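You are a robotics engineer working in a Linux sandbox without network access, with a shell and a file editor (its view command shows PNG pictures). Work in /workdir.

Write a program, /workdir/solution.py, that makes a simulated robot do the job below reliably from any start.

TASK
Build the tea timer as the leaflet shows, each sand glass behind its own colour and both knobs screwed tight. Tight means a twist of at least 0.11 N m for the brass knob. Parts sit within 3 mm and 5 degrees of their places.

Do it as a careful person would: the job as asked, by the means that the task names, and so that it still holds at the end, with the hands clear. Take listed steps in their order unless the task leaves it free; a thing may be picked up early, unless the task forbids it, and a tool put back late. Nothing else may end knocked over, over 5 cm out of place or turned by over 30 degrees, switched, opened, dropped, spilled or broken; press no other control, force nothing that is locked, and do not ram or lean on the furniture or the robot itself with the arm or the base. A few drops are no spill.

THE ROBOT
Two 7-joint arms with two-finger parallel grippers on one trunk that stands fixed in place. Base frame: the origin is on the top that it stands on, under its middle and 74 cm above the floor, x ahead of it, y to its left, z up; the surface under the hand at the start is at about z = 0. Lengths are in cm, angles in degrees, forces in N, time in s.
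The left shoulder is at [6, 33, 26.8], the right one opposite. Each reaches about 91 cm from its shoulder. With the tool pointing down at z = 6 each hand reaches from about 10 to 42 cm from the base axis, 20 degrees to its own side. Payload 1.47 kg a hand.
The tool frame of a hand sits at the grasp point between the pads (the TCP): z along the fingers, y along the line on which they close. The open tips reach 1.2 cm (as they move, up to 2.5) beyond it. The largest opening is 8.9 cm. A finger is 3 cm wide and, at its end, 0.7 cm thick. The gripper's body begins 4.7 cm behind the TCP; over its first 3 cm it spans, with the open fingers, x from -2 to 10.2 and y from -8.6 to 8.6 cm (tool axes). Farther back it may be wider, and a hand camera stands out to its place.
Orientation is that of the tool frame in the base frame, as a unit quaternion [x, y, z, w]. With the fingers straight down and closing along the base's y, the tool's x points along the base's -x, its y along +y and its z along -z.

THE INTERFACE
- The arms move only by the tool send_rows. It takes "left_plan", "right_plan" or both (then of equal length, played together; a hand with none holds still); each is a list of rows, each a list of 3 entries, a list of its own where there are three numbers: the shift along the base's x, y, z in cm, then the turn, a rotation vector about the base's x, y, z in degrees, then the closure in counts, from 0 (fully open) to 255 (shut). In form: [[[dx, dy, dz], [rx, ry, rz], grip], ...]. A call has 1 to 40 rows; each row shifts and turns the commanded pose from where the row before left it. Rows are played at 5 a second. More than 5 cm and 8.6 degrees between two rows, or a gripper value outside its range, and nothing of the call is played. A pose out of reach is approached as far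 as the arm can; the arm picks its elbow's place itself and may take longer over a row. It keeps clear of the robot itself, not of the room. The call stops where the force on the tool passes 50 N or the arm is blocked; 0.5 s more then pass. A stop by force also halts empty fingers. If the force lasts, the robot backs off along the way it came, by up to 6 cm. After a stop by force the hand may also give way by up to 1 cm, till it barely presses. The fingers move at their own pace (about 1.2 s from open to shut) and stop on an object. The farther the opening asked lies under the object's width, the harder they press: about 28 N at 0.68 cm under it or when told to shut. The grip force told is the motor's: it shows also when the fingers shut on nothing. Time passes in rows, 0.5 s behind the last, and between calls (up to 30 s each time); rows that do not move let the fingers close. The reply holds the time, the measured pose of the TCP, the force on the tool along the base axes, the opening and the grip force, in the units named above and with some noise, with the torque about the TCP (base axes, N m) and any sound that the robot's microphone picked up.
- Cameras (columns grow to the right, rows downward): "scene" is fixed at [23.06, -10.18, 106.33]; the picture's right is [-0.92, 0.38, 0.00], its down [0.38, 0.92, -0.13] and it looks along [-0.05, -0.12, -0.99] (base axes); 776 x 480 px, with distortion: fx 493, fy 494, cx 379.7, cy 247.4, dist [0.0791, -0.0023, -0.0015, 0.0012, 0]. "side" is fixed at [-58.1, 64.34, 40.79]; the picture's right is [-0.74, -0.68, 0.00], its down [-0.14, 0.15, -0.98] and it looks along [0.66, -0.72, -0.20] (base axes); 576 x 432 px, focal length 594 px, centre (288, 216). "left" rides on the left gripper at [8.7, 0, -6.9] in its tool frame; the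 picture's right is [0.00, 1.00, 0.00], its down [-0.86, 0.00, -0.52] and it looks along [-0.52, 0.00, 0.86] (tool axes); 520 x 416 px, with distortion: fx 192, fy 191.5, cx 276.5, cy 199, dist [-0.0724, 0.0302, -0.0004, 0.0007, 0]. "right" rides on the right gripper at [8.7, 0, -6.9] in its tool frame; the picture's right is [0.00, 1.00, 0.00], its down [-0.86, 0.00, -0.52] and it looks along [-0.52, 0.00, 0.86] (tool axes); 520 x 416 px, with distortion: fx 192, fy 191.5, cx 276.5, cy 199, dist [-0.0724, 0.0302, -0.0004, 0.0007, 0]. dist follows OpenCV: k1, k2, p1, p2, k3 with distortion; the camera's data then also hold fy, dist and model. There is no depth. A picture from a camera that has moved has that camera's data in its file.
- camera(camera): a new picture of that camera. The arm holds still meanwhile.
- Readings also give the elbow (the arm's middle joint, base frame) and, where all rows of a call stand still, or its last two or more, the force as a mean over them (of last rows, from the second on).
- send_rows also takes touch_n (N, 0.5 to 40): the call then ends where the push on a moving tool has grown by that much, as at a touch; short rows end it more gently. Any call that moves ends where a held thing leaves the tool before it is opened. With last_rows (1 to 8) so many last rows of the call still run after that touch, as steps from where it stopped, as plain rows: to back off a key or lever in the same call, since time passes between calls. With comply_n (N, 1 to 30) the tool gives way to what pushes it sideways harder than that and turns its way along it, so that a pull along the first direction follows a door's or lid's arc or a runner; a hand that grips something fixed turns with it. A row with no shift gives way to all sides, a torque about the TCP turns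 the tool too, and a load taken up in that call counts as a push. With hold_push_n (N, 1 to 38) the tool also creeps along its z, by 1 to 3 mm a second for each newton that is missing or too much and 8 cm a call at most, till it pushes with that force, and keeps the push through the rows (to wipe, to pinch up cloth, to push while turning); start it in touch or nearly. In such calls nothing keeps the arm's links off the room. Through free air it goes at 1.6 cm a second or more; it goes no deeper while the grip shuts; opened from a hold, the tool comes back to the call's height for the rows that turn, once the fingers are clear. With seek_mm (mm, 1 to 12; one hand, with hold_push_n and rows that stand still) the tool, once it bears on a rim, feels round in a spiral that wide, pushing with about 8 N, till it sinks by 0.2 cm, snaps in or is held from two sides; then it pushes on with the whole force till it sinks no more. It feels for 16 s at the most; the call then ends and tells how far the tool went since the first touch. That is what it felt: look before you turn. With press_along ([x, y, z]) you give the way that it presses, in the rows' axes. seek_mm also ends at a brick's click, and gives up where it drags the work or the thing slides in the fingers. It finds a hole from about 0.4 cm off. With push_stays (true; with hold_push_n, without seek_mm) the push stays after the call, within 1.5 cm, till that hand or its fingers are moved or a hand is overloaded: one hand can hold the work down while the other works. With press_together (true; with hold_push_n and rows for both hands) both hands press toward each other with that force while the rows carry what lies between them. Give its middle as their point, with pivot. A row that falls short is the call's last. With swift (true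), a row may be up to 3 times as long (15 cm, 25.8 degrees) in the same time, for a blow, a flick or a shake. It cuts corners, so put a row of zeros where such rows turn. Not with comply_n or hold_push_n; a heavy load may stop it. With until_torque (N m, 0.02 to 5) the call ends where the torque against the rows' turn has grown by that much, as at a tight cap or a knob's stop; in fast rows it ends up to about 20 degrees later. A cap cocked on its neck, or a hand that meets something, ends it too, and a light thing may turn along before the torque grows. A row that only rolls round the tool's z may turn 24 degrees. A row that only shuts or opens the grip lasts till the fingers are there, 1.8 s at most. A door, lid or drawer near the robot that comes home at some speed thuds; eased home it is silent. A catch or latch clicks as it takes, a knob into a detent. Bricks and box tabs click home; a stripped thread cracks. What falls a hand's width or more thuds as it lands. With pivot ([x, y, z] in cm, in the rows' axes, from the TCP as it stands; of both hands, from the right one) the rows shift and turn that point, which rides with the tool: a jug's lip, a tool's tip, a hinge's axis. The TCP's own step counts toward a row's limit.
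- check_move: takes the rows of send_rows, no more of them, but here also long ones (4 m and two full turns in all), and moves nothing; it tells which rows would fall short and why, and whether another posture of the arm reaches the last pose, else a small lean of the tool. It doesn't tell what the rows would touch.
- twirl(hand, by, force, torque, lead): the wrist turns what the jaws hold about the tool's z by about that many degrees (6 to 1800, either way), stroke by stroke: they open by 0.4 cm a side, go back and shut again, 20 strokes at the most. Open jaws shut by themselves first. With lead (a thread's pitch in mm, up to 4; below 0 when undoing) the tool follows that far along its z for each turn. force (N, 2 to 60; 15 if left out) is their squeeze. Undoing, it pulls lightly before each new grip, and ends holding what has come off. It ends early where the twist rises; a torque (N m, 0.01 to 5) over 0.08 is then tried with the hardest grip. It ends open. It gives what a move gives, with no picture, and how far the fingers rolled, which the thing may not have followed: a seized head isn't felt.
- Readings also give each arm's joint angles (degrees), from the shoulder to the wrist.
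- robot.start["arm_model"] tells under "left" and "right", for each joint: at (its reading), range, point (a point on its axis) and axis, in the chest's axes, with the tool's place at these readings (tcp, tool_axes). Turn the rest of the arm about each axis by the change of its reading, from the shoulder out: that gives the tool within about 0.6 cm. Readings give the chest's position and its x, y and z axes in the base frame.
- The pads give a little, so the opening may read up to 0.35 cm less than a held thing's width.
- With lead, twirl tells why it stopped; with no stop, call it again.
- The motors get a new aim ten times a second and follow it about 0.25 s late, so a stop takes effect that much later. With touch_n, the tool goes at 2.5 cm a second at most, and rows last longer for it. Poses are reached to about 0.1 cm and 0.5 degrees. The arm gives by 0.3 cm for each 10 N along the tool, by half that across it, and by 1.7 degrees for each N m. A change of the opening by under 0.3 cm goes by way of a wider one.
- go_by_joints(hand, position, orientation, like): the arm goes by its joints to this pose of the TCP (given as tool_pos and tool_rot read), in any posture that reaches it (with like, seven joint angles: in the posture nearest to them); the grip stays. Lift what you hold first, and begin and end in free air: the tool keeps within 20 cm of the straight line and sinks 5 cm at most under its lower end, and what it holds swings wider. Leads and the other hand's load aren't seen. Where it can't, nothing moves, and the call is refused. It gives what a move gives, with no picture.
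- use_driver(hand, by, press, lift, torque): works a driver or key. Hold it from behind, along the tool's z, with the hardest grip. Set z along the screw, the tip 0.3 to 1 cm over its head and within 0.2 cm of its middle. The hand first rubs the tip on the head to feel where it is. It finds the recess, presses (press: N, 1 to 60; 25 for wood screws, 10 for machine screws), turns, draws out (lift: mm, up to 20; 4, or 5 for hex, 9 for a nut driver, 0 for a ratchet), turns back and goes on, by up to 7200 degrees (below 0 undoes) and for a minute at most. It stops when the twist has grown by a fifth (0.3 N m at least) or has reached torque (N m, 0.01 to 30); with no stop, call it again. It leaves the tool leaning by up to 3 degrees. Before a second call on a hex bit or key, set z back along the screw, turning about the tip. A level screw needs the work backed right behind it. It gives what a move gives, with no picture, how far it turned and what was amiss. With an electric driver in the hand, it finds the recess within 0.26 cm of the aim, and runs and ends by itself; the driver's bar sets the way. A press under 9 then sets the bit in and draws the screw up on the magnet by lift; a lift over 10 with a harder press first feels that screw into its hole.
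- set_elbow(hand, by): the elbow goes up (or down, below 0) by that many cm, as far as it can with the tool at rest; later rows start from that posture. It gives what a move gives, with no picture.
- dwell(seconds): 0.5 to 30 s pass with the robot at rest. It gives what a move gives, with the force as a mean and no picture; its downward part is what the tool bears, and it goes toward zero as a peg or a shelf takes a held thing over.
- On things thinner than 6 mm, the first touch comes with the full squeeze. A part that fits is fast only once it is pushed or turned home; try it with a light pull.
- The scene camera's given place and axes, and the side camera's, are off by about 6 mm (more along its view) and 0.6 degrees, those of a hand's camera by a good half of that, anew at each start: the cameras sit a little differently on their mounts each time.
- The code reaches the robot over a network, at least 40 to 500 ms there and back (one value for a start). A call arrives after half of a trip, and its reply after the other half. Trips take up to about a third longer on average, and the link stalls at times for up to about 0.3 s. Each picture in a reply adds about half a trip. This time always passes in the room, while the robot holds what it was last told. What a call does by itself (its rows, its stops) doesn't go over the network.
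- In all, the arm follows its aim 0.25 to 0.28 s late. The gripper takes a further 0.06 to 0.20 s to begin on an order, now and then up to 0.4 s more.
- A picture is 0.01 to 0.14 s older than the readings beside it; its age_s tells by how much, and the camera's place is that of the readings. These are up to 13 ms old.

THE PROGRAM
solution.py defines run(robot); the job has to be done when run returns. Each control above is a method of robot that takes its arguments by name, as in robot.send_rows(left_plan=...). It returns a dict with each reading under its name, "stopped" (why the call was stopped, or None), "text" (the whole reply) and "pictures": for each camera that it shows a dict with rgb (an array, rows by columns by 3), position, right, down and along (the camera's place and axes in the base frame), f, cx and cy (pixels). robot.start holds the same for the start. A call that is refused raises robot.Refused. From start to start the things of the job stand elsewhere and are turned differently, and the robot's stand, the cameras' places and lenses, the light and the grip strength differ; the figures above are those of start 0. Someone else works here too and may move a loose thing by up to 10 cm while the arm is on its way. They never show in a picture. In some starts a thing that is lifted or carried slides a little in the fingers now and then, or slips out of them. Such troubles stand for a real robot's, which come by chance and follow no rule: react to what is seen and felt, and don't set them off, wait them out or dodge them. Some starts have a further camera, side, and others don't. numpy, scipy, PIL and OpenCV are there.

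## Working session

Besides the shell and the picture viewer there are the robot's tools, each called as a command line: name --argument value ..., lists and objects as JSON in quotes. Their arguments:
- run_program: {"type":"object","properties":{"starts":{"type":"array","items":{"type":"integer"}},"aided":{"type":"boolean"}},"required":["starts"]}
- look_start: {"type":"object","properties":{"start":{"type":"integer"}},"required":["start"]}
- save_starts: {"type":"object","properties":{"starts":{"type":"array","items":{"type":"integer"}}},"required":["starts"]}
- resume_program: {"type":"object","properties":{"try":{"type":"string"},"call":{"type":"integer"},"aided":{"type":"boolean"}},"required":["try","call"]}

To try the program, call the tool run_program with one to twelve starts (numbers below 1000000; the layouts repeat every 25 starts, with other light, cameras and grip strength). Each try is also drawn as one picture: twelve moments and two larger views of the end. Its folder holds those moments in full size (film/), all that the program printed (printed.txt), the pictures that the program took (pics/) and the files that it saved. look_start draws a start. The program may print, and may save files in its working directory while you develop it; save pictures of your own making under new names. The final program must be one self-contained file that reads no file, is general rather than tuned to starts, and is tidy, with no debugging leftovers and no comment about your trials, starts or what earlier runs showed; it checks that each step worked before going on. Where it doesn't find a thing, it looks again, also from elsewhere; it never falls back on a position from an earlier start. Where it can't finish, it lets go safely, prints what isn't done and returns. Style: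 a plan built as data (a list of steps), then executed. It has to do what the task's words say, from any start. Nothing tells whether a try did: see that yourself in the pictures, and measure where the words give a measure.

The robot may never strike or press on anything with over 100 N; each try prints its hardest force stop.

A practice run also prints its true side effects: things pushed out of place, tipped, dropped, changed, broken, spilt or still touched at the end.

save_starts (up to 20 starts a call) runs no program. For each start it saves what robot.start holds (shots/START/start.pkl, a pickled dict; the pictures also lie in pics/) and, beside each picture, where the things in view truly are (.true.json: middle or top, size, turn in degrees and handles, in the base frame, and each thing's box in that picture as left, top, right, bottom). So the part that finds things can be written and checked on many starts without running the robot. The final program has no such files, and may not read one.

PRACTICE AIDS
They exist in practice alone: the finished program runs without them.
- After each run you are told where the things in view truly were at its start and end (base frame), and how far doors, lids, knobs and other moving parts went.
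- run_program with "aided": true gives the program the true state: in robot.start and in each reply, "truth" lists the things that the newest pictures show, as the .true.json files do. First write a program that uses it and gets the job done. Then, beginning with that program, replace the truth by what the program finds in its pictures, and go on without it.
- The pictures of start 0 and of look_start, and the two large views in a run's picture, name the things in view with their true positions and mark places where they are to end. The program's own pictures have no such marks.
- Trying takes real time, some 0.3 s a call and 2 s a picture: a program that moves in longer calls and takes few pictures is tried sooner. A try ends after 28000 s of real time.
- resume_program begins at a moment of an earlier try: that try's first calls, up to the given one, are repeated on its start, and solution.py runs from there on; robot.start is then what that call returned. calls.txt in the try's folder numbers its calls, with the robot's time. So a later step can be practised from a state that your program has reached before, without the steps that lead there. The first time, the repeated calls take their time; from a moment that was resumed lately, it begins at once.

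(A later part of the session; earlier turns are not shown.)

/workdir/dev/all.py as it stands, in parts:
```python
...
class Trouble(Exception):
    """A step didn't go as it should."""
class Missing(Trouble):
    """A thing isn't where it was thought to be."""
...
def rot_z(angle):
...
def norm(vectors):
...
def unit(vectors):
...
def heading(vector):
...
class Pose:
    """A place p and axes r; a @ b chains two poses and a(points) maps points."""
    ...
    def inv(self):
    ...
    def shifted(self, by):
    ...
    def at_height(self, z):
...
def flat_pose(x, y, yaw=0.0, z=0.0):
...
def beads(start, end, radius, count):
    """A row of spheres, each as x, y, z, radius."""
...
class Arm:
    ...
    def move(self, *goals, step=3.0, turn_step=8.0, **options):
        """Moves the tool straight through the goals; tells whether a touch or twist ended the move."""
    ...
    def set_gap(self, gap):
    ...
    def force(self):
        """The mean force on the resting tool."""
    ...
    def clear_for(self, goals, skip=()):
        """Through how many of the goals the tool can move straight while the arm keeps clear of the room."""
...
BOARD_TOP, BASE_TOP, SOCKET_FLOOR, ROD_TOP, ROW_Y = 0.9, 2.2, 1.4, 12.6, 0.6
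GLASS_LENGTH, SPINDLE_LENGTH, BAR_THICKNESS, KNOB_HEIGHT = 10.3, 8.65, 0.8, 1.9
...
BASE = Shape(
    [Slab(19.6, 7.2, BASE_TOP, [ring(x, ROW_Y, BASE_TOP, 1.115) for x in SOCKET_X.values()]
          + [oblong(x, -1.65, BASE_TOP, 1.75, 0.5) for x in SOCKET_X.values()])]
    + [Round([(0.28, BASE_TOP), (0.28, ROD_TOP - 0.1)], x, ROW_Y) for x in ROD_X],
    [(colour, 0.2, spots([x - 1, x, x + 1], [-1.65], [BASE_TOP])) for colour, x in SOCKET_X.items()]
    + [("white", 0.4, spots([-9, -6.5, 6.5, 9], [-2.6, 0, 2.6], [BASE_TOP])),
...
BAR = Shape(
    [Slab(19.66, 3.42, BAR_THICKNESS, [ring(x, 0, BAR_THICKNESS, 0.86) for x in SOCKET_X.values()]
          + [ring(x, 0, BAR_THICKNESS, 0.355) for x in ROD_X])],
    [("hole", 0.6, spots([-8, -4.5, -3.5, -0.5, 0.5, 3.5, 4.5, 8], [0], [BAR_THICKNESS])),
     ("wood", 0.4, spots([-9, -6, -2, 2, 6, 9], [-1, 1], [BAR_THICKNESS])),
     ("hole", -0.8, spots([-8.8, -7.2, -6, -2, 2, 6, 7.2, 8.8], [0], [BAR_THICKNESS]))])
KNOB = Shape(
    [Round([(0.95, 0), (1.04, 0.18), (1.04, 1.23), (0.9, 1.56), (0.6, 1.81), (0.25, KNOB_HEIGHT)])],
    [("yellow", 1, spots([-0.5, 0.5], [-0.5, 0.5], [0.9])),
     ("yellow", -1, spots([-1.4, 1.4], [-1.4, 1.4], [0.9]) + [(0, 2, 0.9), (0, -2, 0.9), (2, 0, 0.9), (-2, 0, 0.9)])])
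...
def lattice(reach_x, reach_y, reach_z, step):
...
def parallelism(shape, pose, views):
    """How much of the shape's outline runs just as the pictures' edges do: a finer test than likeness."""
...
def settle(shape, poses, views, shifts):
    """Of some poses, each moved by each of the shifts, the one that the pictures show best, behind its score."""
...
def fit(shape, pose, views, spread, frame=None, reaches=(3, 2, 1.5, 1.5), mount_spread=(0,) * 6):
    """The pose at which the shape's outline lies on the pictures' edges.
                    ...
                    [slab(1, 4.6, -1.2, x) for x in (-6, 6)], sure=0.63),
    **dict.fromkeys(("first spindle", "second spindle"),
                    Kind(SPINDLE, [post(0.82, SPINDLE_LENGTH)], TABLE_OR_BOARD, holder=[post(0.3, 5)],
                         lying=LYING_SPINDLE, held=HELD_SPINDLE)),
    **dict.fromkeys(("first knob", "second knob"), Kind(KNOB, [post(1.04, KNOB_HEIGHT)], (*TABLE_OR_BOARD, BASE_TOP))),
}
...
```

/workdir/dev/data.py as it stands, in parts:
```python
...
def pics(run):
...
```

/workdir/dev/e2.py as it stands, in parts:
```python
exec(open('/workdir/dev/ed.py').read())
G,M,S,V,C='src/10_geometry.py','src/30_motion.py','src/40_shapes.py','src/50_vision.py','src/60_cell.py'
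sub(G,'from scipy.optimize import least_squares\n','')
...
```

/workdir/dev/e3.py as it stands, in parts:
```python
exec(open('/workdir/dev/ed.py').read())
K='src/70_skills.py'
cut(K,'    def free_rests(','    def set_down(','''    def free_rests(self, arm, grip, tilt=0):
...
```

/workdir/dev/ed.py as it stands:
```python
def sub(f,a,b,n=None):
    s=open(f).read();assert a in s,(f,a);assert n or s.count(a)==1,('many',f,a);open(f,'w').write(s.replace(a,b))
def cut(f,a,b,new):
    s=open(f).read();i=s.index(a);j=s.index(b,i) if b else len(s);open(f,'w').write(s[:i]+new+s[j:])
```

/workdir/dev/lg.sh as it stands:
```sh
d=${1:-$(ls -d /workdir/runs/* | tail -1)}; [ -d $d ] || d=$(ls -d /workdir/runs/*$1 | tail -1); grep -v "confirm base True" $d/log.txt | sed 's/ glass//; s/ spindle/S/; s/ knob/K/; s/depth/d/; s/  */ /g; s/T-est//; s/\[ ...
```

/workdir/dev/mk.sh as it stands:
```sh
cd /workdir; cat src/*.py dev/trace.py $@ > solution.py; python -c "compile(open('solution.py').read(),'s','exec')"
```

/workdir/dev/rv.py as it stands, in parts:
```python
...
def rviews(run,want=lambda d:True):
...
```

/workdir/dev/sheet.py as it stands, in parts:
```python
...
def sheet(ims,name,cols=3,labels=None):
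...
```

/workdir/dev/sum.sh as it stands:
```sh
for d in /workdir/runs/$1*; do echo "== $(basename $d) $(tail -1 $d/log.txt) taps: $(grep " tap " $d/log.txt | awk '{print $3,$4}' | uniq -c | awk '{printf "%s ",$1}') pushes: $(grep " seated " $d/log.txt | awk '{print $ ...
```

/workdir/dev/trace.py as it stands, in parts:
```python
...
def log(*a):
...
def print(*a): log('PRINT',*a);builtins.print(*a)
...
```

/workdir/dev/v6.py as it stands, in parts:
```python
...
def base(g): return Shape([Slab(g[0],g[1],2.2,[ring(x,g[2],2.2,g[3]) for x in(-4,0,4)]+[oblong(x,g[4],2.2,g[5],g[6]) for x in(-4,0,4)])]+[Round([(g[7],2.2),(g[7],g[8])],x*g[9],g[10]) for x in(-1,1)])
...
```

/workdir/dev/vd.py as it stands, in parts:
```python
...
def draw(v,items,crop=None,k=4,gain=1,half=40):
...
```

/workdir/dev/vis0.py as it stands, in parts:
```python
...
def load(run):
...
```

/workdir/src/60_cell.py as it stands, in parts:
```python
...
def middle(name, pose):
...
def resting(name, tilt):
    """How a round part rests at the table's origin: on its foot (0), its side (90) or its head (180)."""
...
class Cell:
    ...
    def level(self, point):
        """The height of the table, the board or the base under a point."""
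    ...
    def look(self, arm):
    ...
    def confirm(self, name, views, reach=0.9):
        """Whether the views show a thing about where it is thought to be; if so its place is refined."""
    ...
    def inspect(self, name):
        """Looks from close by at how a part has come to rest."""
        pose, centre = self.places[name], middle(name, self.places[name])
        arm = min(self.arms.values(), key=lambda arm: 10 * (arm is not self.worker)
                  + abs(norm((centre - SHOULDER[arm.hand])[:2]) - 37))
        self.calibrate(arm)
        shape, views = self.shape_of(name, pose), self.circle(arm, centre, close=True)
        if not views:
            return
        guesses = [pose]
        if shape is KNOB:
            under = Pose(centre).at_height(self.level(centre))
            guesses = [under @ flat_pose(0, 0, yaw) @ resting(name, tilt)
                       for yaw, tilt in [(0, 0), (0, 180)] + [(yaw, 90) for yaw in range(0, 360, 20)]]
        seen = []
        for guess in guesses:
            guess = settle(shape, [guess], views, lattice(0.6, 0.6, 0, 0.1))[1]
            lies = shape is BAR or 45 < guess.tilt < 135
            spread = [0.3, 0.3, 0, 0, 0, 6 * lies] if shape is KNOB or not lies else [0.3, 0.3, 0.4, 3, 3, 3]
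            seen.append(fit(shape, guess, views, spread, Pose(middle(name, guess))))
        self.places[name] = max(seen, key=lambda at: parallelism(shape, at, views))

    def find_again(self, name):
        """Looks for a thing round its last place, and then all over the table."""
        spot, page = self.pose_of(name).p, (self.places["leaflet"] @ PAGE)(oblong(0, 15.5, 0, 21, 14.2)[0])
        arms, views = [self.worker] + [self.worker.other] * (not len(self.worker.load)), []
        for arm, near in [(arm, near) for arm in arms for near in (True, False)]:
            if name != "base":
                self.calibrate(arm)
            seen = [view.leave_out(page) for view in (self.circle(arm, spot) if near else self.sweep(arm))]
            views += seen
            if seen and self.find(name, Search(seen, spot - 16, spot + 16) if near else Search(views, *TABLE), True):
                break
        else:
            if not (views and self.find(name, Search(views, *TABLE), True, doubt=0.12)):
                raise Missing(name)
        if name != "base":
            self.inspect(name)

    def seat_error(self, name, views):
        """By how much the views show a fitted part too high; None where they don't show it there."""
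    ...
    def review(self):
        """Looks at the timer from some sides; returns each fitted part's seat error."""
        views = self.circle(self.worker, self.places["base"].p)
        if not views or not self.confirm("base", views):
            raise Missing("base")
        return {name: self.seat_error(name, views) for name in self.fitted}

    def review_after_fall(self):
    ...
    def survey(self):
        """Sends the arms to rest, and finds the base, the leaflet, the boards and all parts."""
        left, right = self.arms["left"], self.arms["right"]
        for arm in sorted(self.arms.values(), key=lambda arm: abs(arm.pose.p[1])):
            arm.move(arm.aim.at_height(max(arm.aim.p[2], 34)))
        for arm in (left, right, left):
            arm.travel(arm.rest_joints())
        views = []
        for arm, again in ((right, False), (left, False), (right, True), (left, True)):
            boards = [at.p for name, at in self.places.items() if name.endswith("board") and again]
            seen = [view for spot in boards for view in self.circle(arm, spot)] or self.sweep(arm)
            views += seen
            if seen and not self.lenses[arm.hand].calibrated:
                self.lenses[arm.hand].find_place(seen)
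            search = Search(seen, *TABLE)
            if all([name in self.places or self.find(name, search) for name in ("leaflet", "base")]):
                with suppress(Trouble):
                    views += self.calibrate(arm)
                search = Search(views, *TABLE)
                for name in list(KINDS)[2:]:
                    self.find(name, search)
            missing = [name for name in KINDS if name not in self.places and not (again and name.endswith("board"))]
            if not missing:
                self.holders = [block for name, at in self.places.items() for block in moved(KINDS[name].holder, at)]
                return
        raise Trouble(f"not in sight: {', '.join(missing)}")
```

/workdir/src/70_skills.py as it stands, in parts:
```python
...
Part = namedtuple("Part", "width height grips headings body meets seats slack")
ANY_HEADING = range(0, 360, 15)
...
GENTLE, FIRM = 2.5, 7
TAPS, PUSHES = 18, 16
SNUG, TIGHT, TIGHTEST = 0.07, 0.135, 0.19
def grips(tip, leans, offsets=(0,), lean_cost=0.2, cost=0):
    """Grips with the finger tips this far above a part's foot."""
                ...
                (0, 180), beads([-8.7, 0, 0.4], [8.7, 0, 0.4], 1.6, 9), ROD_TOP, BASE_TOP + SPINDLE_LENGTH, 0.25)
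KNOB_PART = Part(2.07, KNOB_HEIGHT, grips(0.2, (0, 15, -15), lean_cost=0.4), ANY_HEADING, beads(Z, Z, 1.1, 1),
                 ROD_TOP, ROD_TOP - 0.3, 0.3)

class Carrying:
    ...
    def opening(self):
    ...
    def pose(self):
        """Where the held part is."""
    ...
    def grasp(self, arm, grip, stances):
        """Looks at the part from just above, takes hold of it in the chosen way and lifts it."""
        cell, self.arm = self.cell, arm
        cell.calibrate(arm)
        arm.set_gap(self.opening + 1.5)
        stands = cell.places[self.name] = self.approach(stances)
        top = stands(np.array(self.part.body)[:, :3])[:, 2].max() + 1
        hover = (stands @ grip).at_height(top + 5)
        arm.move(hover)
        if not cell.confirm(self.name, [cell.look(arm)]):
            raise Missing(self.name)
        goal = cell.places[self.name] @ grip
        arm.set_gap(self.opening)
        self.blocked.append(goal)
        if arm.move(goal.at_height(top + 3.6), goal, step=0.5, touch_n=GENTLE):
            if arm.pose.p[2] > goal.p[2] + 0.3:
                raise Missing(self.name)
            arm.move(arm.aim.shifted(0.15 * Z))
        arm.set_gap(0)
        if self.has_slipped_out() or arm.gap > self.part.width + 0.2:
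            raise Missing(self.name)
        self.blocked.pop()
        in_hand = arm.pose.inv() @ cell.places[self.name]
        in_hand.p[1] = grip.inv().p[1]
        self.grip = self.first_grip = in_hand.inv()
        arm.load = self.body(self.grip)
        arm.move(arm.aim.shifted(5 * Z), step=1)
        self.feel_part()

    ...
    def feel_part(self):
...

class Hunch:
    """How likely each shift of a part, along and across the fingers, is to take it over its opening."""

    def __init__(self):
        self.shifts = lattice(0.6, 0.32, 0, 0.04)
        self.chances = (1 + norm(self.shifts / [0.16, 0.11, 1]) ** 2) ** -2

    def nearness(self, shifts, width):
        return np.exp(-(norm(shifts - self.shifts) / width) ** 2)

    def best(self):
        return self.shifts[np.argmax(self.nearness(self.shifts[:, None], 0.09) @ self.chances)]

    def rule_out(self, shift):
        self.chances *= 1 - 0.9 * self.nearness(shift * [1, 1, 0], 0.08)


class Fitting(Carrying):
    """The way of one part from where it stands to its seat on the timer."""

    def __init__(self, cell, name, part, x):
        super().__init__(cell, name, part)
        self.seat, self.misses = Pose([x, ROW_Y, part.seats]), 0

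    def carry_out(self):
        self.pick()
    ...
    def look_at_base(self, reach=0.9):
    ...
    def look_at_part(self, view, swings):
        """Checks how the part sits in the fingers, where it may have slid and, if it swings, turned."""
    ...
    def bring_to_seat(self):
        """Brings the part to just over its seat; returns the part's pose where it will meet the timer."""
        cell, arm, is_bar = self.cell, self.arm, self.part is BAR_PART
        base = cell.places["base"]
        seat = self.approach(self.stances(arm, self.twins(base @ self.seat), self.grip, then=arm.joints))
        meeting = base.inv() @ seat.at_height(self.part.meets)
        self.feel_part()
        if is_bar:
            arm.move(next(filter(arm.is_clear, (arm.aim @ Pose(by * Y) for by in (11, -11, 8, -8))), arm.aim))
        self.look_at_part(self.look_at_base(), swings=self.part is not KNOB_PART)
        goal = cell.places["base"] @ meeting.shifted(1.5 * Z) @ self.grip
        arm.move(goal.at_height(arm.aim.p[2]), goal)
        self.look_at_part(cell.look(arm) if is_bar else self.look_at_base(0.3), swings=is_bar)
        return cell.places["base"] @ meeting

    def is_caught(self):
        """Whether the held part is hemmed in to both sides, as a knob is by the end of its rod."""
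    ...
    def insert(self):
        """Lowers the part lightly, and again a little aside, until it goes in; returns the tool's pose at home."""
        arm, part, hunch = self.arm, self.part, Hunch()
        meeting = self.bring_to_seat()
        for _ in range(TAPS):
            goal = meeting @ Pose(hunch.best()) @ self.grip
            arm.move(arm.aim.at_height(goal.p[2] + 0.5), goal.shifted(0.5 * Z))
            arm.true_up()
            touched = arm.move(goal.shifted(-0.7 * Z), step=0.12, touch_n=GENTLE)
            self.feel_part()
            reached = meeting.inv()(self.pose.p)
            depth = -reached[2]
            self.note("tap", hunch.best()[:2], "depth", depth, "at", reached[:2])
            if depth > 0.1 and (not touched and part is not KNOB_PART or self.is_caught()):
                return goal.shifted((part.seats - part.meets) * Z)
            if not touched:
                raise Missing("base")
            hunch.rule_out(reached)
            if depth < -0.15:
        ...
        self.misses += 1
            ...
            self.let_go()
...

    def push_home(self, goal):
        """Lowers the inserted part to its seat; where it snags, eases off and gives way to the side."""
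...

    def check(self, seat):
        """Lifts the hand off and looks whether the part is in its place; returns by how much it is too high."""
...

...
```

```bash
cd /workdir && grep -A52 "= first spindle" runs/031_start188/log.txt | sed 's/first spindle//; s/  */ /g; s/T-est//; s/\[ /[/g; s/ \]/]/g; s/\([^0-9]\)0\.\([0-9]\)/\1.\2/g' | cut -c1-110; grep -h -B3 -A12 "first knob tap" runs/031_start190/log.txt | head -22 | sed 's/first knob//; s/  */ /g; s/T-est//; s/\[ /[/g; s/ \]/]/g; s/\([^0-9]\)0\.\([0-9]\)/\1.\2/g' | cut -c1-110
```

```text
144 222s ===== right lean 15 [-.63 0. 8.37] .17 [21. -41. -5. 139. -16. 90. 123.] cpu 7
154 240s confirm True [.7 1.] d [.06 .05] .0  [-.02 .02 -.03] tilt 0
166 256s confirm base True [.56 .6] d [.03 .1] .0  [-.06 -.14 0.] tilt 0 yaw -.1
166 256s in hand .27 .30 [.28 -.01 .1] [.01 -2.31 -0.]  [.01 -.01 .07] tilt 0
169 259s confirm base True [.64 .54] d [.01 .03] -.2  [-.07 -.17 0.] tilt 0 yaw .1
169 259s in hand .29 .29 [.01 -.01 .01] [-.01 -0. -0.]  [-.03 .13 -.02] tilt 2
171 262s tap [0. 0.] depth .01 at [-.03 -.02]  [-.01 .18 -.01] tilt 2
173 266s tap [.04 0.] depth .01 at [-.02 -.03]  [0. .19 -.01] tilt 2
175 269s tap [.08 0.] depth -.01 at [.04 .03]  [.04 .15 -.03] tilt 2
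177 272s tap [.12 0.] depth .04 at [.14 -.08]  [.05 .14 .02] tilt 2
179 275s tap [-.12 .04] depth .01 at [-.14 .04]  [.03 .17 -.01] tilt 2
181 278s tap [.12 .04] depth .03 at [.08 .02]  [.05 .09 .01] tilt 2
183 282s tap [-.12 -.08] depth .04 at [-.1 -.07]  [.04 .11 .02] tilt 2
185 285s tap [-.04 .12] depth .01 at [-.01 .13]  [.04 .2 -.01] tilt 2
187 288s tap [.16 .04] depth .07 at [.21 .01]  [.06 .11 .05] tilt 2
189 291s tap [.04 -.12] depth .03 at [-.01 -.11]  [-.02 .1 .01] tilt 2
191 294s tap [-.2 0.] depth .02 at [-.19 -.03]  [0. .12 -0.] tilt 2
193 298s tap [.12 .12] depth .03 at [.11 .03]  [.04 .12 .01] tilt 2
195 301s tap [-.12 .12] depth .02 at [-.11 .16]  [.01 .1 -0.] tilt 2
197 304s tap [.12 .16] depth .01 at [.15 .13]  [.04 .16 -.01] tilt 2
199 307s tap [.08 -.16] depth .03 at [.1 -.22]  [-.01 .1 .01] tilt 2
201 311s tap [-.24 .04] depth .01 at [-.18 .01]  [.06 .12 -.01] tilt 2
203 314s tap [-.04 .08] depth .04 at [-.01 .02]  [.05 .1 .02] tilt 2
205 317s tap [-.16 -.16] depth .02 at [-.1 -.16]  [.03 .11 -0.] tilt 2
205 317s TROUBLE the doesn't go in
209 321s truth [([21.9, -14.2, 26.2], 1), ([29.6, -45.5, 5.2], 0)]
214 326s confirm base True [.62 .6] d [-.03 -.09] .2  [-.05 -.09 0.] tilt 0 yaw -.1
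214 326s in hand .21 .22 [.1 0. .2] [.01 -.84 0.]  [.02 .19 .11] tilt 1
217 329s confirm base True [.62 .54] d [.05 .1] -.2  [-.1 -.18 0.] tilt 0 yaw .1
217 329s in hand .23 .23 [.02 -.01 .26] [-.01 -0. -0.]  [-.03 .14 .1] tilt 1
219 333s tap [0. 0.] depth .19 at [.01 -.01]  [-.04 .11 .17] tilt 1
224 340s caught [-.03 -.04]  [-.02 .19 .15] tilt 1
226 343s tap [-.04 0.] depth .17 at [-.01 -.03]  [-.02 .19 .15] tilt 1
231 350s caught [-.05 -.02]  [-.01 .22 .13] tilt 1
233 354s tap [-.08 .04] depth .18 at [-.01 -.03]  [-.02 .19 .16] tilt 1
238 361s caught [-.16 .02]  [.05 .12 .16] tilt 1
240 364s tap [.12 .04] depth .26 at [.22 -.01]  [.06 .11 .14] tilt 1
245 372s caught [-.19 .67]  [-.01 .16 .09] tilt 0
247 375s tap [-.12 .04] depth .19 at [-.1 -.01]  [.06 .1 .17] tilt 0
252 382s caught [-.08 -.14]  [-.03 .11 .14] tilt 0
254 387s tap [.08 .04] depth .60 at [.14 .01]  [.04 .14 .08] tilt 0
255 388s seated 9.28 [0. .3 -.2]  [.04 .12 .1] tilt 0
259 399s seated -.15 [-.6 -.2 .4]  [.03 .08 .13] tilt 0
265 405s confirm base True [.73 .9] d [-.02 -.01] .2  [-.08 -.18 0.] tilt 0 yaw -.1
265 405s check [.75 -.35] [.02 -.01 -.14]  [.05 -.09 -.02] tilt 0
265 405s ===== second spindle right lean 0 [0. 0. 8.45] .25 [-26. -43. -1. 141. -1. 82. 138.] cpu 3
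274 418s confirm second spindle True [.74 .78] d [.04 .06] .0  [.05 .01 -.03] tilt 0
286 435s confirm base True [.79 .93] d [-.07 -.12] .1  [-.01 -.05 0.] tilt 0 yaw -.2
286 435s second spindle in hand .28 .29 [.03 .01 .07] [.01 -.18 0.]  [.01 -0. -.01] tilt 0
289 437s confirm base True [.78 .93] d [.04 -.03] -.1  [-.05 -.02 0.] tilt 0 yaw -.1
289 437s second spindle in hand .26 .27 [.02 .02 .09] [.02 0. -0.]  [-.01 -.02 .02] tilt 0
291 442s second spindle tap [0. 0.] depth .66 at [.05 .03]  [-.01 -0. .04] tilt 0
292 444s second spindle seated 9.38 [1.4 -.9 -.1]  [-0. -.06 .1] tilt 2
420 570s in hand .88 .88 [.01 .01 0.] [0. -0. -0.]  [-.04 .07 .04] tilt 0
423 573s confirm base True [.64 .97] d [-.03 -.01] .0  [.05 -.01 0.] tilt 0 yaw -.3
423 573s in hand .60 .60 [.01 0. 0.] [0. -0. -0.]  [.02 -0. -.05] tilt 0
425 576s tap [0. 0.] depth .08 at [-0. -.02]  [.04 .03 .03] tilt 0
427 580s tap [0. .04] depth .35 at [.01 .05]  [0. -0. 0.] tilt 0
432 586s caught [-1.47 3.03]  [.05 .01 -.03] tilt 1
432 586s range 24 184  [.05 .01 -.03] tilt 1
440 600s confirm base True [.62 .23] d [.72 .44] -3.9  [.03 -.04 0.] tilt 0 yaw .6
440 600s check [.84 .99] [-.05 .02 -.02]  [-.13 .01 -.14] tilt 0
440 600s turning 2.36 left .00 
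449 609s confirm base True [.73 .23] d [-.03 0.] .0  [.06 -.05 0.] tilt 0 yaw .5
451 613s range 112 96 
494 761s tight 10 1 True 21.1 
498 769s tight 11 2 True 20.7 
504 774s confirm base True [.67 .85] d [.33 .16] -2.3  [.03 -.01 0.] tilt 0 yaw -.1
504 774s check [.83 1.] [-.02 .02 -0.]  [-.01 .09 .01] tilt 0
504 774s ===== second knob right lean 0 [0. 0. 2.65] 3.79 [-38. -43. 3. 141. 2. 82. -36.] cpu 2
```

```bash
cd /workdir && sh dev/lg.sh 031_start190 150 | grep -A4 "^32[0-9] .*= firstK"; cat > dev/b7.py <<'E'
exec(open('/workdir/dev/rv.py').read())
V=rviews('031_start190',lambda d:330<d['n']<340)
ims=[draw(v,[(KNOB,v.places['first knob'])],None,1,1.3)[:340] for v in V]
V=rviews('031_start188',lambda d:d['n'] in (166,169))
ims+=[draw(v,[(BASE,v.places['base'])],None,1,1.3)[:340] for v in V]
sheet(ims,'a',3)
E
python dev/b7.py
```

```text
325 445s ===== firstK right lean 0 [0. 0. 2.65] 8.10 [-95. 28. 133. 122. 159. -79. -165.] cpu 5
336 463s confirm firstK True [.88 .99] d [.11 .09] .0  [-.02 -.05 .05] tilt 0
338 466s TROUBLE the firstK isn't where it should be
353 485s find firstK True [.9 .95] [27.06 -27.1 0.] .00  [.04 -0. .05] tilt 0
377 513s inspect firstK [27.07 -27.15 .95] .00 .00  [.03 .05 .05] tilt 0
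```

View /workdir/pics/a.png

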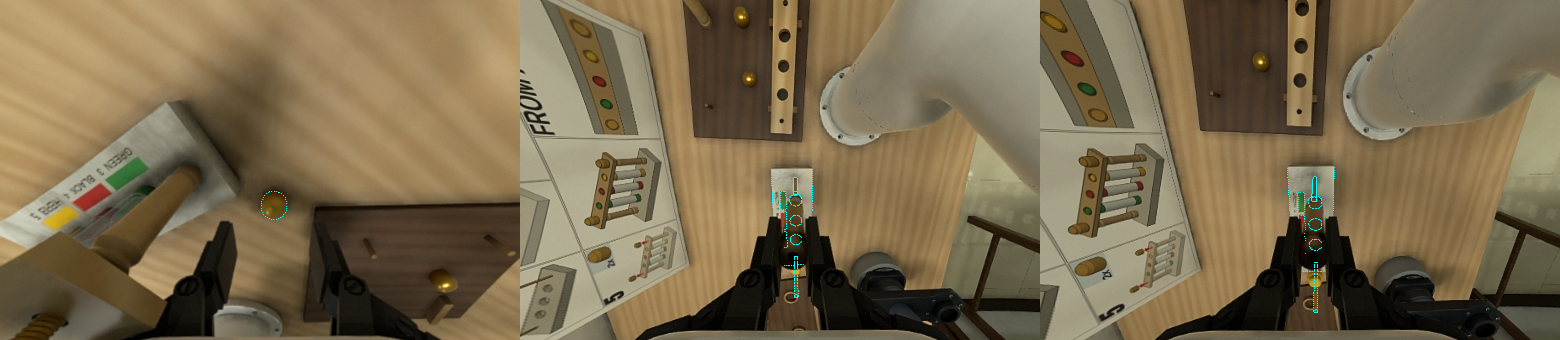

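```bash
cd /workdir && cat > dev/b10.py <<'E'
exec(open('/workdir/dev/rv.py').read())
from collections import defaultdict
import re
E=defaultdict(list)
for run in sorted(glob.glob('/workdir/runs/031*')):
    P={d['n']:d for d in pickle.load(open(run+'/pics.pkl','rb'))}
    for l in open(run+'/log.txt'):
        if 'confirm base True' not in l or int(l.split()[0]) not in P: continue
        d=P[int(l.split()[0])];A=[np.array(list(map(float,a.split()))) for a in re.findall(r'\[([^\]]*)\]',l)]
        if len(A)<3 or d['tag']!='look_at_base': continue
        t=Pose(*d['tool']);b=Pose(*d['state']['places']['base']);g=d['gap']
        kind='open' if g>4 else 'bar' if g>2.8 else 'spin' if g<1.6 else 'knob' if 'top bar' in d['state']['fitted'] else 'glass'
        yaw=heading(t.r[:,1])+90;e=rot_z(-yaw)@A[2]
        E[kind,'high' if t.p[2]>25.5 else 'low','along' if abs(math.cos(math.radians(yaw-b.yaw)))>.8 else 'across'].append([*e[:2],float(l.split()[-1])])
for k in sorted(E): e=np.array(E[k]);print(k,len(e),e.mean(0),e.std(0),np.abs(e).max(0))
E
python dev/b10.py
```

```text
('bar', 'high', 'along') 10 [-0.01 -0.04 -0.01] [0.04 0.06 0.46] [0.06 0.13 0.9 ]
('glass', 'high', 'across') 5 [-0.   -0.   -0.16] [0.05 0.05 0.2 ] [0.08 0.07 0.3 ]
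('glass', 'high', 'along') 43 [ 0.03  0.01 -0.1 ] [0.05 0.04 0.32] [0.14 0.08 0.8 ]
('glass', 'low', 'across') 5 [-0.06  0.01 -0.14] [0.04 0.05 0.21] [0.1  0.07 0.3 ]
('glass', 'low', 'along') 43 [-0.01  0.   -0.08] [0.07 0.05 0.3 ] [0.18 0.1  0.7 ]
('knob', 'high', 'across') 5 [ 0.05 -0.02 -0.02] [0.04 0.02 0.35] [0.11 0.05 0.5 ]
('knob', 'high', 'along') 8 [-0.05 -0.02  0.03] [0.03 0.07 0.39] [0.09 0.11 0.6 ]
('knob', 'low', 'across') 5 [ 0.04 -0.05 -0.02] [0.04 0.05 0.35] [0.08 0.12 0.6 ]
('knob', 'low', 'along') 8 [-0.06 -0.02 -0.01] [0.11 0.06 0.49] [0.19 0.11 0.7 ]
('open', 'low', 'across') 27 [-0.01  0.02  0.07] [0.05 0.05 0.35] [0.14 0.13 0.8 ]
('open', 'low', 'along') 69 [-0.03 -0.   -0.05] [0.07 0.05 0.34] [0.18 0.12 0.7 ]
('spin', 'high', 'along') 1 [ 0.01  0.09 -0.5 ] [0. 0. 0.] [0.01 0.09 0.5 ]
('spin', 'low', 'along') 1 [ 0.01  0.09 -0.6 ] [0. 0. 0.] [0.01 0.09 0.6 ]
```

```bash
cd /workdir && python - <<'E'
exec(open('dev/ed.py').read())
f='src/70_skills.py'
cut(f,'class Hunch:','class Fitting','''class Hunch:
    """How likely each shift of a part, along and across the fingers, is to take it over its opening.

    The play tells how far off it may be and yet go in; other is a second, less likely guess besides no shift.
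    """

    def __init__(self, play, other=0 * X):
        self.play, self.shifts = play, play * lattice(8, 4, 0, 0.5)
        self.chances = sum(share * (1 + norm((self.shifts - guess) / play / [2, 1.3, np.inf]) ** 2) ** -1.8
                           for share, guess in ((1, 0 * X), (0.4, other)))

    def nearness(self, shifts):
        return np.exp(-(norm((shifts - self.shifts)[..., :2]) / self.play) ** 3)

    def best(self):
        return self.shifts[np.argmax(self.nearness(self.shifts[:, None]) @ self.chances)]

    def rule_out(self, shift):
        self.chances *= 1 - 0.93 * self.nearness(shift)


''')
sub(f,'''        arm, part, hunch = self.arm, self.part, Hunch()
        meeting = self.bring_to_seat()
''','''        arm, part, meeting = self.arm, self.part, self.bring_to_seat()
        hunch = Hunch(0.085, -(self.grip @ self.first_grip.inv()).p)
''')
sub(f,'''        self.look_at_part(self.look_at_base(), swings=self.part is not KNOB_PART)
        goal = cell.places["base"] @ meeting.shifted(1.5 * Z) @ self.grip
        arm.move(goal.at_height(arm.aim.p[2]), goal)
        self.look_at_part(cell.look(arm) if is_bar else self.look_at_base(0.3), swings=is_bar)
        return cell.places["base"] @ meeting
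''','''        self.look_at_part(self.look_at_base(), swings=self.part is not KNOB_PART)
        meeting = cell.places["base"] @ on_base
        goal = meeting.shifted(1.5 * Z) @ self.grip
        arm.move(goal.at_height(arm.aim.p[2]), goal)
        self.look_at_part(cell.look(arm) if is_bar else self.look_at_base(0.3), swings=is_bar)
        return meeting.shifted(0.35 * ((cell.places["base"] @ on_base).p - meeting.p))
''')
sub(f,"        meeting = base.inv() @ seat.at_height(self.part.meets)","        on_base = base.inv() @ seat.at_height(self.part.meets)")
sub(f,'''returns the tool's pose at home."""''','''returns its pose at home."""''')
sub(f,'''                return goal.shifted((part.seats - part.meets) * Z)
''','''                return (goal @ self.grip.inv()).at_height(part.seats)
''')
cut(f,'    def push_home(self','    def check(self','''    def push_home(self, home):
        """Lowers the inserted part to its seat; where it snags, lifts it a little and tries again aside."""
        arm, hunch = self.arm, Hunch(0.045)
        for _ in range(PUSHES):
            goal = home @ Pose(hunch.best()) @ self.grip
            touched = arm.move(goal.at_height(arm.aim.p[2]), goal.shifted(-0.7 * Z), step=0.3, touch_n=FIRM)
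            self.feel_part()
            reached = home.inv()(self.pose.p)
            self.note("seated", reached, hunch.best()[:2])
            if not touched:
                raise Missing("base")
            if reached[2] < self.part.slack:
                return
            hunch.rule_out(reached)
            arm.move(arm.aim.shifted(0.3 * Z))
            side_push = arm.force() * [1, 1, 0]
            self.note("side", home.r.T @ side_push)
            if norm(side_push) > 1:
                home = home.shifted(0.05 * unit(side_push))
        raise Trouble(f"the {self.name} doesn't go all the way down")

''')
sub(f,"TAPS, PUSHES = 18, 16","TAPS, PUSHES = 22, 14")
sub(f,"KNOB_PART = Part(2.07, KNOB_HEIGHT, grips(0.2, (0, 15, -15), lean_cost=0.4), ANY_HEADING, beads(Z, Z, 1.1, 1),\n                 ROD_TOP,",
 "KNOB_PART = Part(2.07, KNOB_HEIGHT, grips(0.2, (0, 15, -15), lean_cost=0.4) + grips(0.2, [0], (0.85, -0.85), cost=6),\n                 ANY_HEADING, beads(Z, Z, 1.1, 1), ROD_TOP,")
sub(f,'''        arm.move(hover)
        if not cell.confirm(self.name, [cell.look(arm)]):
            raise Missing(self.name)
        goal = cell.places[self.name] @ grip
        arm.set_gap(self.opening)
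        self.blocked.append(goal)
''','''        self.blocked.append(stands @ grip)
        if arm.clear_for([hover], [self.name]):
            arm.move(hover)
        else:
            arm.set_gap(self.opening)
            if arm.move(hover, step=0.5, touch_n=GENTLE):
                raise Trouble(f"something is in the way to the {self.name}")
        if not cell.confirm(self.name, [cell.look(arm)]):
            raise Missing(self.name)
        goal = cell.places[self.name] @ grip
        arm.set_gap(self.opening)
''')
f='src/60_cell.py'
sub(f,'''        """Looks at the timer from some sides; returns each fitted part's seat error."""''','''        """Looks at the timer from some sides; returns the seat error of each part that the bar doesn't cover."""''')
sub(f,'''        return {name: self.seat_error(name, views) for name in self.fitted}
''','''        cover = self.fitted.get("top bar", Pose()).p[2]
        return {name: self.seat_error(name, views) for name, seat in self.fitted.items() if seat.p[2] >= cover}
''')
sub(f,'''            if not missing:
                self.holders''','''            all_near = all(any(norm((at.p - view.tool.p)[:2]) < 34 for view in views) for at in self.places.values())
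            if not missing and (all_near or again):
                self.holders''')
cut(f,'''        guesses = [pose]
''','''    def find_again''','''        under = Pose(centre).at_height(self.level(centre))
        if shape is KNOB:
            guesses = [(under @ flat_pose(0, 0, yaw) @ resting(name, tilt), [0.3, 0.3, 0, 0, 0, 6 * (tilt == 90)])
                       for yaw, tilt in [(0, 0), (0, 180)] + [(yaw, 90) for yaw in range(0, 360, 20)]]
        else:
            guesses = [(pose, [0.3, 0.3, 0.4, 3, 3, 3 * (shape is BAR or pose.tilt > 45)])]
        settled = [(settle(shape, [guess], views, lattice(0.6, 0.6, 0, 0.1))[1], spread) for guess, spread in guesses]
        self.places[name] = max((fit(shape, at, views, spread, Pose(middle(name, at))) for at, spread in settled),
                                key=lambda at: parallelism(shape, at, views))

''')
E
sh dev/mk.sh; sed -i 's/pushes: $(grep " seated " $d\/log.txt/pushes: $(grep " seated " $d\/log.txt/' dev/sum.sh
```

```text
(no output)
```

run_program --starts '[190,193,177,188,195,197,203,204,209,214]' --aided true

```text
start 190: the program ran to its end; ended at 979 s after 591 calls; force stops 0; side effects: none; picture: runs/032_start190/film.png
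truly, at the start (base frame, cm): timer base middle [20.7, -15.8, 6.3], turned 148.0 degrees; green sand glass middle [21.3, 0.4, 6.0], turned -178.0 degrees; red sand glass middle [29.1, 6.2, 6.0], turned -178.0 degrees; yellow sand glass middle [20.9, 11.4, 6.0], turned -178.0 degrees; top bar middle [20.6, -47.9, 2.5], turned -59.0 degrees; spindle middle [27.8, -36.6, 5.2], turned -149.0 degrees; spindle middle [34.0, -46.9, 5.2], turned -149.0 degrees; brass knob middle [27.1, -27.1, 1.0], turned -134.0 degrees; brass knob middle [28.0, -47.6, 1.9], turned -149.0 degrees; tea timer leaflet middle [53.2, -6.1, 13.3], turned -96.0 degrees; spindle board middle [25.7, -44.9, 1.5], turned -59.0 degrees; sand glass board middle [24.6, 6.0, 0.9], turned -88.0 degrees
truly, at the end (base frame, cm): timer base middle [20.9, -15.7, 6.3], turned 144.0 degrees; green sand glass middle [23.8, -18.5, 6.5], turned -138.0 degrees; red sand glass middle [20.6, -16.1, 6.5], turned -153.0 degrees; yellow sand glass middle [17.3, -13.8, 6.5], turned 86.0 degrees; top bar middle [20.6, -16.1, 11.2], turned -36.0 degrees; spindle middle [26.9, -20.8, 6.5], turned -111.0 degrees; spindle middle [14.2, -11.5, 6.5], turned -157.0 degrees; brass knob middle [26.9, -20.8, 12.6], turned -138.0 degrees; brass knob middle [14.2, -11.5, 12.6], turned 44.0 degrees; spindle board middle [25.7, -44.9, 1.5], turned -59.0 degrees
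All steps are done.

start 193: the program ran to its end; ended at 897 s after 518 calls; force stops 0; side effects: none; picture: runs/032_start193/film.png
truly, at the start (base frame, cm): timer base middle [21.2, 1.9, 6.3], turned -103.0 degrees; green sand glass middle [18.9, 22.9, 6.0], turned 152.0 degrees; red sand glass middle [28.6, 23.9, 6.0], turned 152.0 degrees; yellow sand glass middle [24.1, 32.5, 6.0], turned 152.0 degrees; top bar middle [19.6, -24.0, 2.5], turned -90.0 degrees; spindle middle [31.5, -17.9, 5.2], turned -180.0 degrees; spindle middle [31.6, -29.9, 5.2], turned -180.0 degrees; brass knob middle [26.8, -15.0, 1.9], turned 119.0 degrees; brass knob middle [26.1, -27.4, 1.9], turned -180.0 degrees; tea timer leaflet middle [49.6, -5.5, 13.3], turned -93.0 degrees; spindle board middle [25.6, -23.9, 1.5], turned -90.0 degrees; sand glass board middle [24.6, 26.0, 0.9], turned -118.0 degrees
truly, at the end (base frame, cm): timer base middle [21.4, 1.8, 6.3], turned -101.0 degrees; green sand glass middle [22.8, 5.6, 6.5], turned 79.0 degrees; red sand glass middle [22.0, 1.7, 6.5], turned 96.0 degrees; yellow sand glass middle [21.2, -2.2, 6.5], turned 81.0 degrees; top bar middle [22.0, 1.7, 11.2], turned -101.0 degrees; spindle middle [23.5, 9.5, 6.5], turned -179.0 degrees; spindle middle [20.5, -6.1, 6.5], turned -116.0 degrees; brass knob middle [23.5, 9.4, 12.6], turned 167.0 degrees; brass knob middle [20.5, -6.1, 12.6], turned -149.0 degrees; spindle board middle [25.6, -23.9, 1.5], turned -90.0 degrees
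All steps are done.

start 177: the program ran to its end; ended at 482 s after 298 calls; force stops 0; side effects: none; picture: runs/032_start177/film.png
truly, at the start (base frame, cm): timer base middle [20.3, 21.7, 6.3], turned 82.0 degrees; green sand glass middle [11.4, 44.2, 6.0], turned 176.0 degrees; red sand glass middle [19.8, 49.1, 6.0], turned 176.0 degrees; yellow sand glass middle [12.2, 55.1, 6.0], turned 176.0 degrees; top bar middle [10.0, -1.5, 2.5], turned -90.0 degrees; spindle middle [22.0, 4.5, 5.2], turned 180.0 degrees; spindle middle [22.0, -7.5, 5.2], turned 180.0 degrees; brass knob middle [16.5, 2.0, 1.9], turned 180.0 degrees; brass knob middle [14.3, -15.1, 1.0], turned -159.0 degrees; tea timer leaflet middle [38.9, 27.9, 13.3], turned -90.0 degrees; sand glass board middle [15.3, 49.4, 0.9], turned -94.0 degrees
truly, at the end (base frame, cm): timer base middle [20.3, 21.7, 6.3], turned 82.0 degrees; green sand glass middle [19.2, 17.9, 6.5], turned 123.0 degrees; red sand glass middle [19.8, 21.9, 6.5], turned 93.0 degrees; yellow sand glass middle [20.3, 25.8, 6.5], turned 92.0 degrees; top bar middle [10.0, -1.5, 2.5], turned -90.0 degrees; spindle middle [18.6, 14.0, 6.5], turned -159.0 degrees; spindle middle [20.9, 29.7, 6.5], turned -82.0 degrees; brass knob middle [16.5, 2.0, 1.9], turned 180.0 degrees; brass knob middle [14.3, -15.1, 1.0], turned -159.0 degrees; sand glass board middle [15.3, 49.4, 0.9], turned -94.0 degrees; tea timer leaflet middle [38.9, 27.9, 13.3], turned -90.0 degrees
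Stopped: no arm can take hold of the top bar.
Not done: top bar, first knob, second knob.

start 188: the program ran to its end; ended at 953 s after 505 calls; force stops 0; side effects: none; picture: runs/032_start188/film.png
truly, at the start (base frame, cm): timer base middle [17.3, -13.3, 6.3], turned 89.0 degrees; green sand glass middle [18.1, 5.2, 6.0], turned -172.0 degrees; red sand glass middle [25.3, 11.8, 6.0], turned -172.0 degrees; yellow sand glass middle [16.6, 16.1, 6.0], turned -172.0 degrees; top bar middle [18.0, -38.7, 2.5], turned -94.0 degrees; spindle middle [30.4, -33.5, 5.2], turned 176.0 degrees; spindle middle [29.6, -45.5, 5.2], turned 176.0 degrees; brass knob middle [23.5, -37.4, 1.9], turned 6.0 degrees; brass knob middle [24.1, -45.6, 1.9], turned 146.0 degrees; tea timer leaflet middle [49.5, -23.6, 13.3], turned -90.0 degrees; sand glass board middle [20.8, 11.1, 0.9], turned -82.0 degrees
truly, at the end (base frame, cm): timer base middle [17.5, -13.2, 6.3], turned 91.0 degrees; green sand glass middle [17.0, -17.2, 6.5], turned 69.0 degrees; red sand glass middle [16.9, -13.2, 6.5], turned -111.0 degrees; yellow sand glass middle [16.8, -9.2, 6.5], turned 130.0 degrees; top bar middle [16.9, -13.2, 11.2], turned 91.0 degrees; spindle middle [17.0, -21.1, 6.5], turned -162.0 degrees; spindle middle [16.8, -5.4, 6.5], turned -95.0 degrees; brass knob middle [17.0, -21.1, 12.6], turned 112.0 degrees; brass knob middle [16.8, -5.3, 12.6], turned -116.0 degrees; spindle board middle [24.0, -39.1, 1.5], turned -94.0 degrees
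All steps are done.

start 195: the program ran to its end; ended at 969 s after 524 calls; force stops 0; side effects: none; picture: runs/032_start195/film.png
truly, at the start (base frame, cm): timer base middle [22.9, -13.1, 6.3], turned -65.0 degrees; green sand glass middle [25.5, 6.6, 6.0], turned 166.0 degrees; red sand glass middle [34.6, 10.0, 6.0], turned 166.0 degrees; yellow sand glass middle [28.2, 17.3, 6.0], turned 166.0 degrees; top bar middle [25.0, -36.5, 2.5], turned -90.0 degrees; spindle middle [37.0, -30.5, 5.2], turned 180.0 degrees; spindle middle [37.0, -42.5, 5.2], turned 180.0 degrees; brass knob middle [32.4, -35.0, 1.9], turned 85.0 degrees; brass knob middle [34.4, -48.7, 1.0], turned 114.0 degrees; tea timer leaflet middle [52.4, -21.7, 13.3], turned -90.0 degrees; sand glass board middle [30.2, 11.1, 0.9], turned -104.0 degrees; spindle board middle [31.0, -36.5, 1.5], turned -90.0 degrees
truly, at the end (base frame, cm): timer base middle [22.4, -13.6, 6.3], turned -54.0 degrees; green sand glass middle [20.5, -10.1, 6.5], turned 157.0 degrees; red sand glass middle [22.8, -13.3, 6.5], turned 128.0 degrees; yellow sand glass middle [25.2, -16.6, 6.5], turned 157.0 degrees; top bar middle [22.8, -13.3, 11.2], turned -54.0 degrees; spindle middle [18.2, -6.9, 6.5], turned -122.0 degrees; spindle middle [27.4, -19.7, 6.5], turned -80.0 degrees; brass knob middle [18.2, -6.9, 12.6], turned -75.0 degrees; brass knob middle [27.5, -19.7, 12.6], turned 151.0 degrees; spindle board middle [31.0, -36.5, 1.5], turned -90.0 degrees
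All steps are done.

start 197: the program ran to its end; ended at 1125 s after 680 calls; force stops 0; side effects: none; picture: runs/032_start197/film.png
truly, at the start (base frame, cm): timer base middle [19.3, 2.7, 6.3], turned 70.0 degrees; green sand glass middle [23.9, 21.4, 6.0], turned -165.0 degrees; red sand glass middle [30.2, 28.8, 6.0], turned -165.0 degrees; yellow sand glass middle [21.0, 32.0, 6.0], turned -165.0 degrees; top bar middle [23.1, -25.6, 2.5], turned -86.0 degrees; spindle middle [34.7, -18.8, 5.2], turned -176.0 degrees; spindle middle [35.6, -30.7, 5.2], turned -176.0 degrees; brass knob middle [29.4, -21.7, 1.9], turned -176.0 degrees; brass knob middle [31.8, -32.1, 1.9], turned -151.0 degrees; tea timer leaflet middle [53.1, -9.0, 13.3], turned -95.0 degrees; spindle board middle [29.1, -25.2, 1.5], turned -86.0 degrees
truly, at the end (base frame, cm): timer base middle [19.3, 2.7, 6.3], turned 70.0 degrees; green sand glass middle [17.3, -0.8, 6.5], turned 178.0 degrees; red sand glass middle [18.7, 2.8, 6.5], turned -173.0 degrees; yellow sand glass middle [20.0, 6.6, 6.5], turned 86.0 degrees; top bar middle [28.3, -22.5, 2.6], turned -91.0 degrees; spindle middle [16.1, -4.6, 6.5], turned -150.0 degrees; spindle middle [21.3, 10.3, 6.5], turned -131.0 degrees; brass knob middle [29.7, -21.6, 1.9], turned -176.0 degrees; brass knob middle [31.7, -32.1, 1.9], turned -151.0 degrees; spindle board middle [29.1, -25.2, 1.5], turned -86.0 degrees; sand glass board middle [25.8, 27.6, 0.9], turned -75.0 degrees
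Stopped: the top bar isn't where it should be.
Not done: top bar, first knob, second knob.

start 203: the program ran to its end; ended at 964 s after 549 calls; force stops 0; side effects: none; picture: runs/032_start203/film.png
truly, at the start (base frame, cm): timer base middle [18.1, -12.8, 6.3], turned 91.0 degrees; green sand glass middle [28.3, 8.5, 6.0], turned 177.0 degrees; red sand glass middle [36.5, 13.6, 6.0], turned 177.0 degrees; yellow sand glass middle [28.7, 19.5, 6.0], turned 177.0 degrees; top bar middle [23.6, -38.7, 2.5], turned -91.0 degrees; spindle middle [35.7, -32.8, 5.2], turned 179.0 degrees; spindle middle [35.5, -44.8, 5.2], turned 179.0 degrees; brass knob middle [36.8, -16.4, 1.0], turned 137.0 degrees; brass knob middle [30.0, -42.3, 1.9], turned 179.0 degrees; tea timer leaflet middle [52.7, -22.1, 13.3], turned -97.0 degrees; spindle board middle [29.6, -38.8, 1.5], turned -91.0 degrees; sand glass board middle [32.0, 13.8, 0.9], turned -93.0 degrees
truly, at the end (base frame, cm): timer base middle [17.9, -12.7, 6.3], turned 92.0 degrees; green sand glass middle [17.4, -16.7, 6.5], turned 149.0 degrees; red sand glass middle [17.4, -12.7, 6.5], turned 155.0 degrees; yellow sand glass middle [17.2, -8.7, 6.5], turned 59.0 degrees; top bar middle [17.3, -12.7, 11.2], turned 91.0 degrees; spindle middle [17.5, -20.6, 6.5], turned -150.0 degrees; spindle middle [17.1, -4.8, 6.5], turned -54.0 degrees; brass knob middle [17.5, -20.7, 12.6], turned -146.0 degrees; brass knob middle [17.1, -4.9, 12.6], turned -118.0 degrees; spindle board middle [29.6, -38.8, 1.5], turned -91.0 degrees; sand glass board middle [32.0, 13.8, 0.9], turned -93.0 degrees
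All steps are done.

start 204: the program ran to its end; ended at 1067 s after 587 calls; force stops 0; side effects: none; picture: runs/032_start204/film.png
truly, at the start (base frame, cm): timer base middle [23.0, -23.9, 6.3], turned 179.0 degrees; green sand glass middle [17.8, -9.6, 6.0], turned -158.0 degrees; red sand glass middle [23.1, -1.5, 6.0], turned -158.0 degrees; yellow sand glass middle [13.6, 0.5, 6.0], turned -158.0 degrees; top bar middle [18.8, -41.9, 2.5], turned -89.0 degrees; spindle middle [30.7, -35.7, 5.2], turned -179.0 degrees; spindle middle [30.9, -47.7, 5.2], turned -179.0 degrees; brass knob middle [25.3, -38.3, 1.9], turned -179.0 degrees; brass knob middle [29.9, -61.9, 1.0], turned -170.0 degrees; sand glass board middle [18.9, -3.2, 0.9], turned -68.0 degrees; tea timer leaflet middle [49.8, -32.4, 13.3], turned -84.0 degrees
truly, at the end (base frame, cm): timer base middle [22.7, -23.9, 6.3], turned 178.0 degrees; green sand glass middle [26.7, -24.7, 6.5], turned 95.0 degrees; red sand glass middle [22.8, -24.6, 6.5], turned -175.0 degrees; yellow sand glass middle [18.8, -24.4, 6.5], turned -175.0 degrees; top bar middle [22.7, -24.5, 11.2], turned -2.0 degrees; spindle middle [30.6, -24.8, 6.5], turned -164.0 degrees; spindle middle [14.9, -24.3, 6.5], turned 104.0 degrees; brass knob middle [30.6, -24.8, 12.6], turned -120.0 degrees; brass knob middle [14.8, -24.3, 12.6], turned 163.0 degrees; spindle board middle [24.8, -41.8, 1.5], turned -89.0 degrees; tea timer leaflet middle [49.8, -32.4, 13.3], turned -84.0 degrees
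All steps are done.

start 209: the program ran to its end; ended at 1161 s after 589 calls; force stops 0; side effects: none; picture: runs/032_start209/film.png
truly, at the start (base frame, cm): timer base middle [27.9, -21.5, 6.3], turned 157.0 degrees; green sand glass middle [23.9, 0.0, 6.0], turned -179.0 degrees; red sand glass middle [31.8, 5.6, 6.0], turned -179.0 degrees; yellow sand glass middle [23.8, 11.0, 6.0], turned -179.0 degrees; top bar middle [21.3, -42.9, 2.5], turned -89.0 degrees; spindle middle [33.2, -36.7, 5.2], turned -179.0 degrees; spindle middle [33.3, -48.7, 5.2], turned -179.0 degrees; brass knob middle [27.8, -36.3, 1.9], turned -94.0 degrees; brass knob middle [29.3, -45.9, 1.9], turned -78.0 degrees; tea timer leaflet middle [53.4, -24.8, 13.3], turned -95.0 degrees; spindle board middle [27.3, -42.8, 1.5], turned -89.0 degrees; sand glass board middle [27.4, 5.6, 0.9], turned -89.0 degrees
truly, at the end (base frame, cm): timer base middle [27.7, -21.7, 6.3], turned 157.0 degrees; green sand glass middle [31.1, -23.9, 6.5], turned 142.0 degrees; red sand glass middle [27.4, -22.3, 6.5], turned 157.0 degrees; yellow sand glass middle [23.8, -20.7, 6.5], turned -172.0 degrees; top bar middle [27.5, -22.3, 11.2], turned -24.0 degrees; spindle middle [34.7, -25.4, 6.5], turned -142.0 degrees; spindle middle [20.2, -19.1, 6.5], turned -112.0 degrees; brass knob middle [34.7, -25.4, 12.6], turned -72.0 degrees; brass knob middle [20.2, -19.2, 12.6], turned 88.0 degrees; spindle board middle [27.2, -42.8, 1.5], turned -89.0 degrees
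All steps are done.

start 214: the program ran to its end; ended at 1038 s after 495 calls; force stops 0; side effects: none; picture: runs/032_start214/film.png
truly, at the start (base frame, cm): timer base middle [17.6, -19.6, 6.3], turned 169.0 degrees; green sand glass middle [24.1, 1.1, 6.0], turned -162.0 degrees; red sand glass middle [30.1, 8.7, 6.0], turned -162.0 degrees; yellow sand glass middle [20.8, 11.5, 6.0], turned -162.0 degrees; top bar middle [21.0, -44.5, 2.5], turned -95.0 degrees; spindle middle [33.5, -39.5, 5.2], turned 175.0 degrees; spindle middle [32.5, -51.5, 5.2], turned 175.0 degrees; brass knob middle [29.2, -34.8, 1.9], turned -162.0 degrees; brass knob middle [28.6, -45.2, 1.9], turned 44.0 degrees; spindle board middle [27.0, -45.0, 1.5], turned -95.0 degrees; tea timer leaflet middle [52.3, -14.6, 13.3], turned -100.0 degrees; sand glass board middle [25.8, 7.4, 0.9], turned -72.0 degrees
truly, at the end (base frame, cm): timer base middle [17.8, -19.2, 6.3], turned 170.0 degrees; green sand glass middle [21.6, -20.5, 6.5], turned -113.0 degrees; red sand glass middle [17.6, -19.8, 6.5], turned 157.0 degrees; yellow sand glass middle [13.8, -19.0, 6.5], turned 158.0 degrees; top bar middle [17.7, -19.8, 11.2], turned -11.0 degrees; spindle middle [25.5, -21.2, 6.5], turned -120.0 degrees; spindle middle [9.9, -18.4, 6.5], turned -134.0 degrees; brass knob middle [25.5, -21.2, 12.6], turned 88.0 degrees; brass knob middle [9.9, -18.4, 12.6], turned 147.0 degrees; spindle board middle [27.0, -45.0, 1.5], turned -95.0 degrees
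All steps are done.
```

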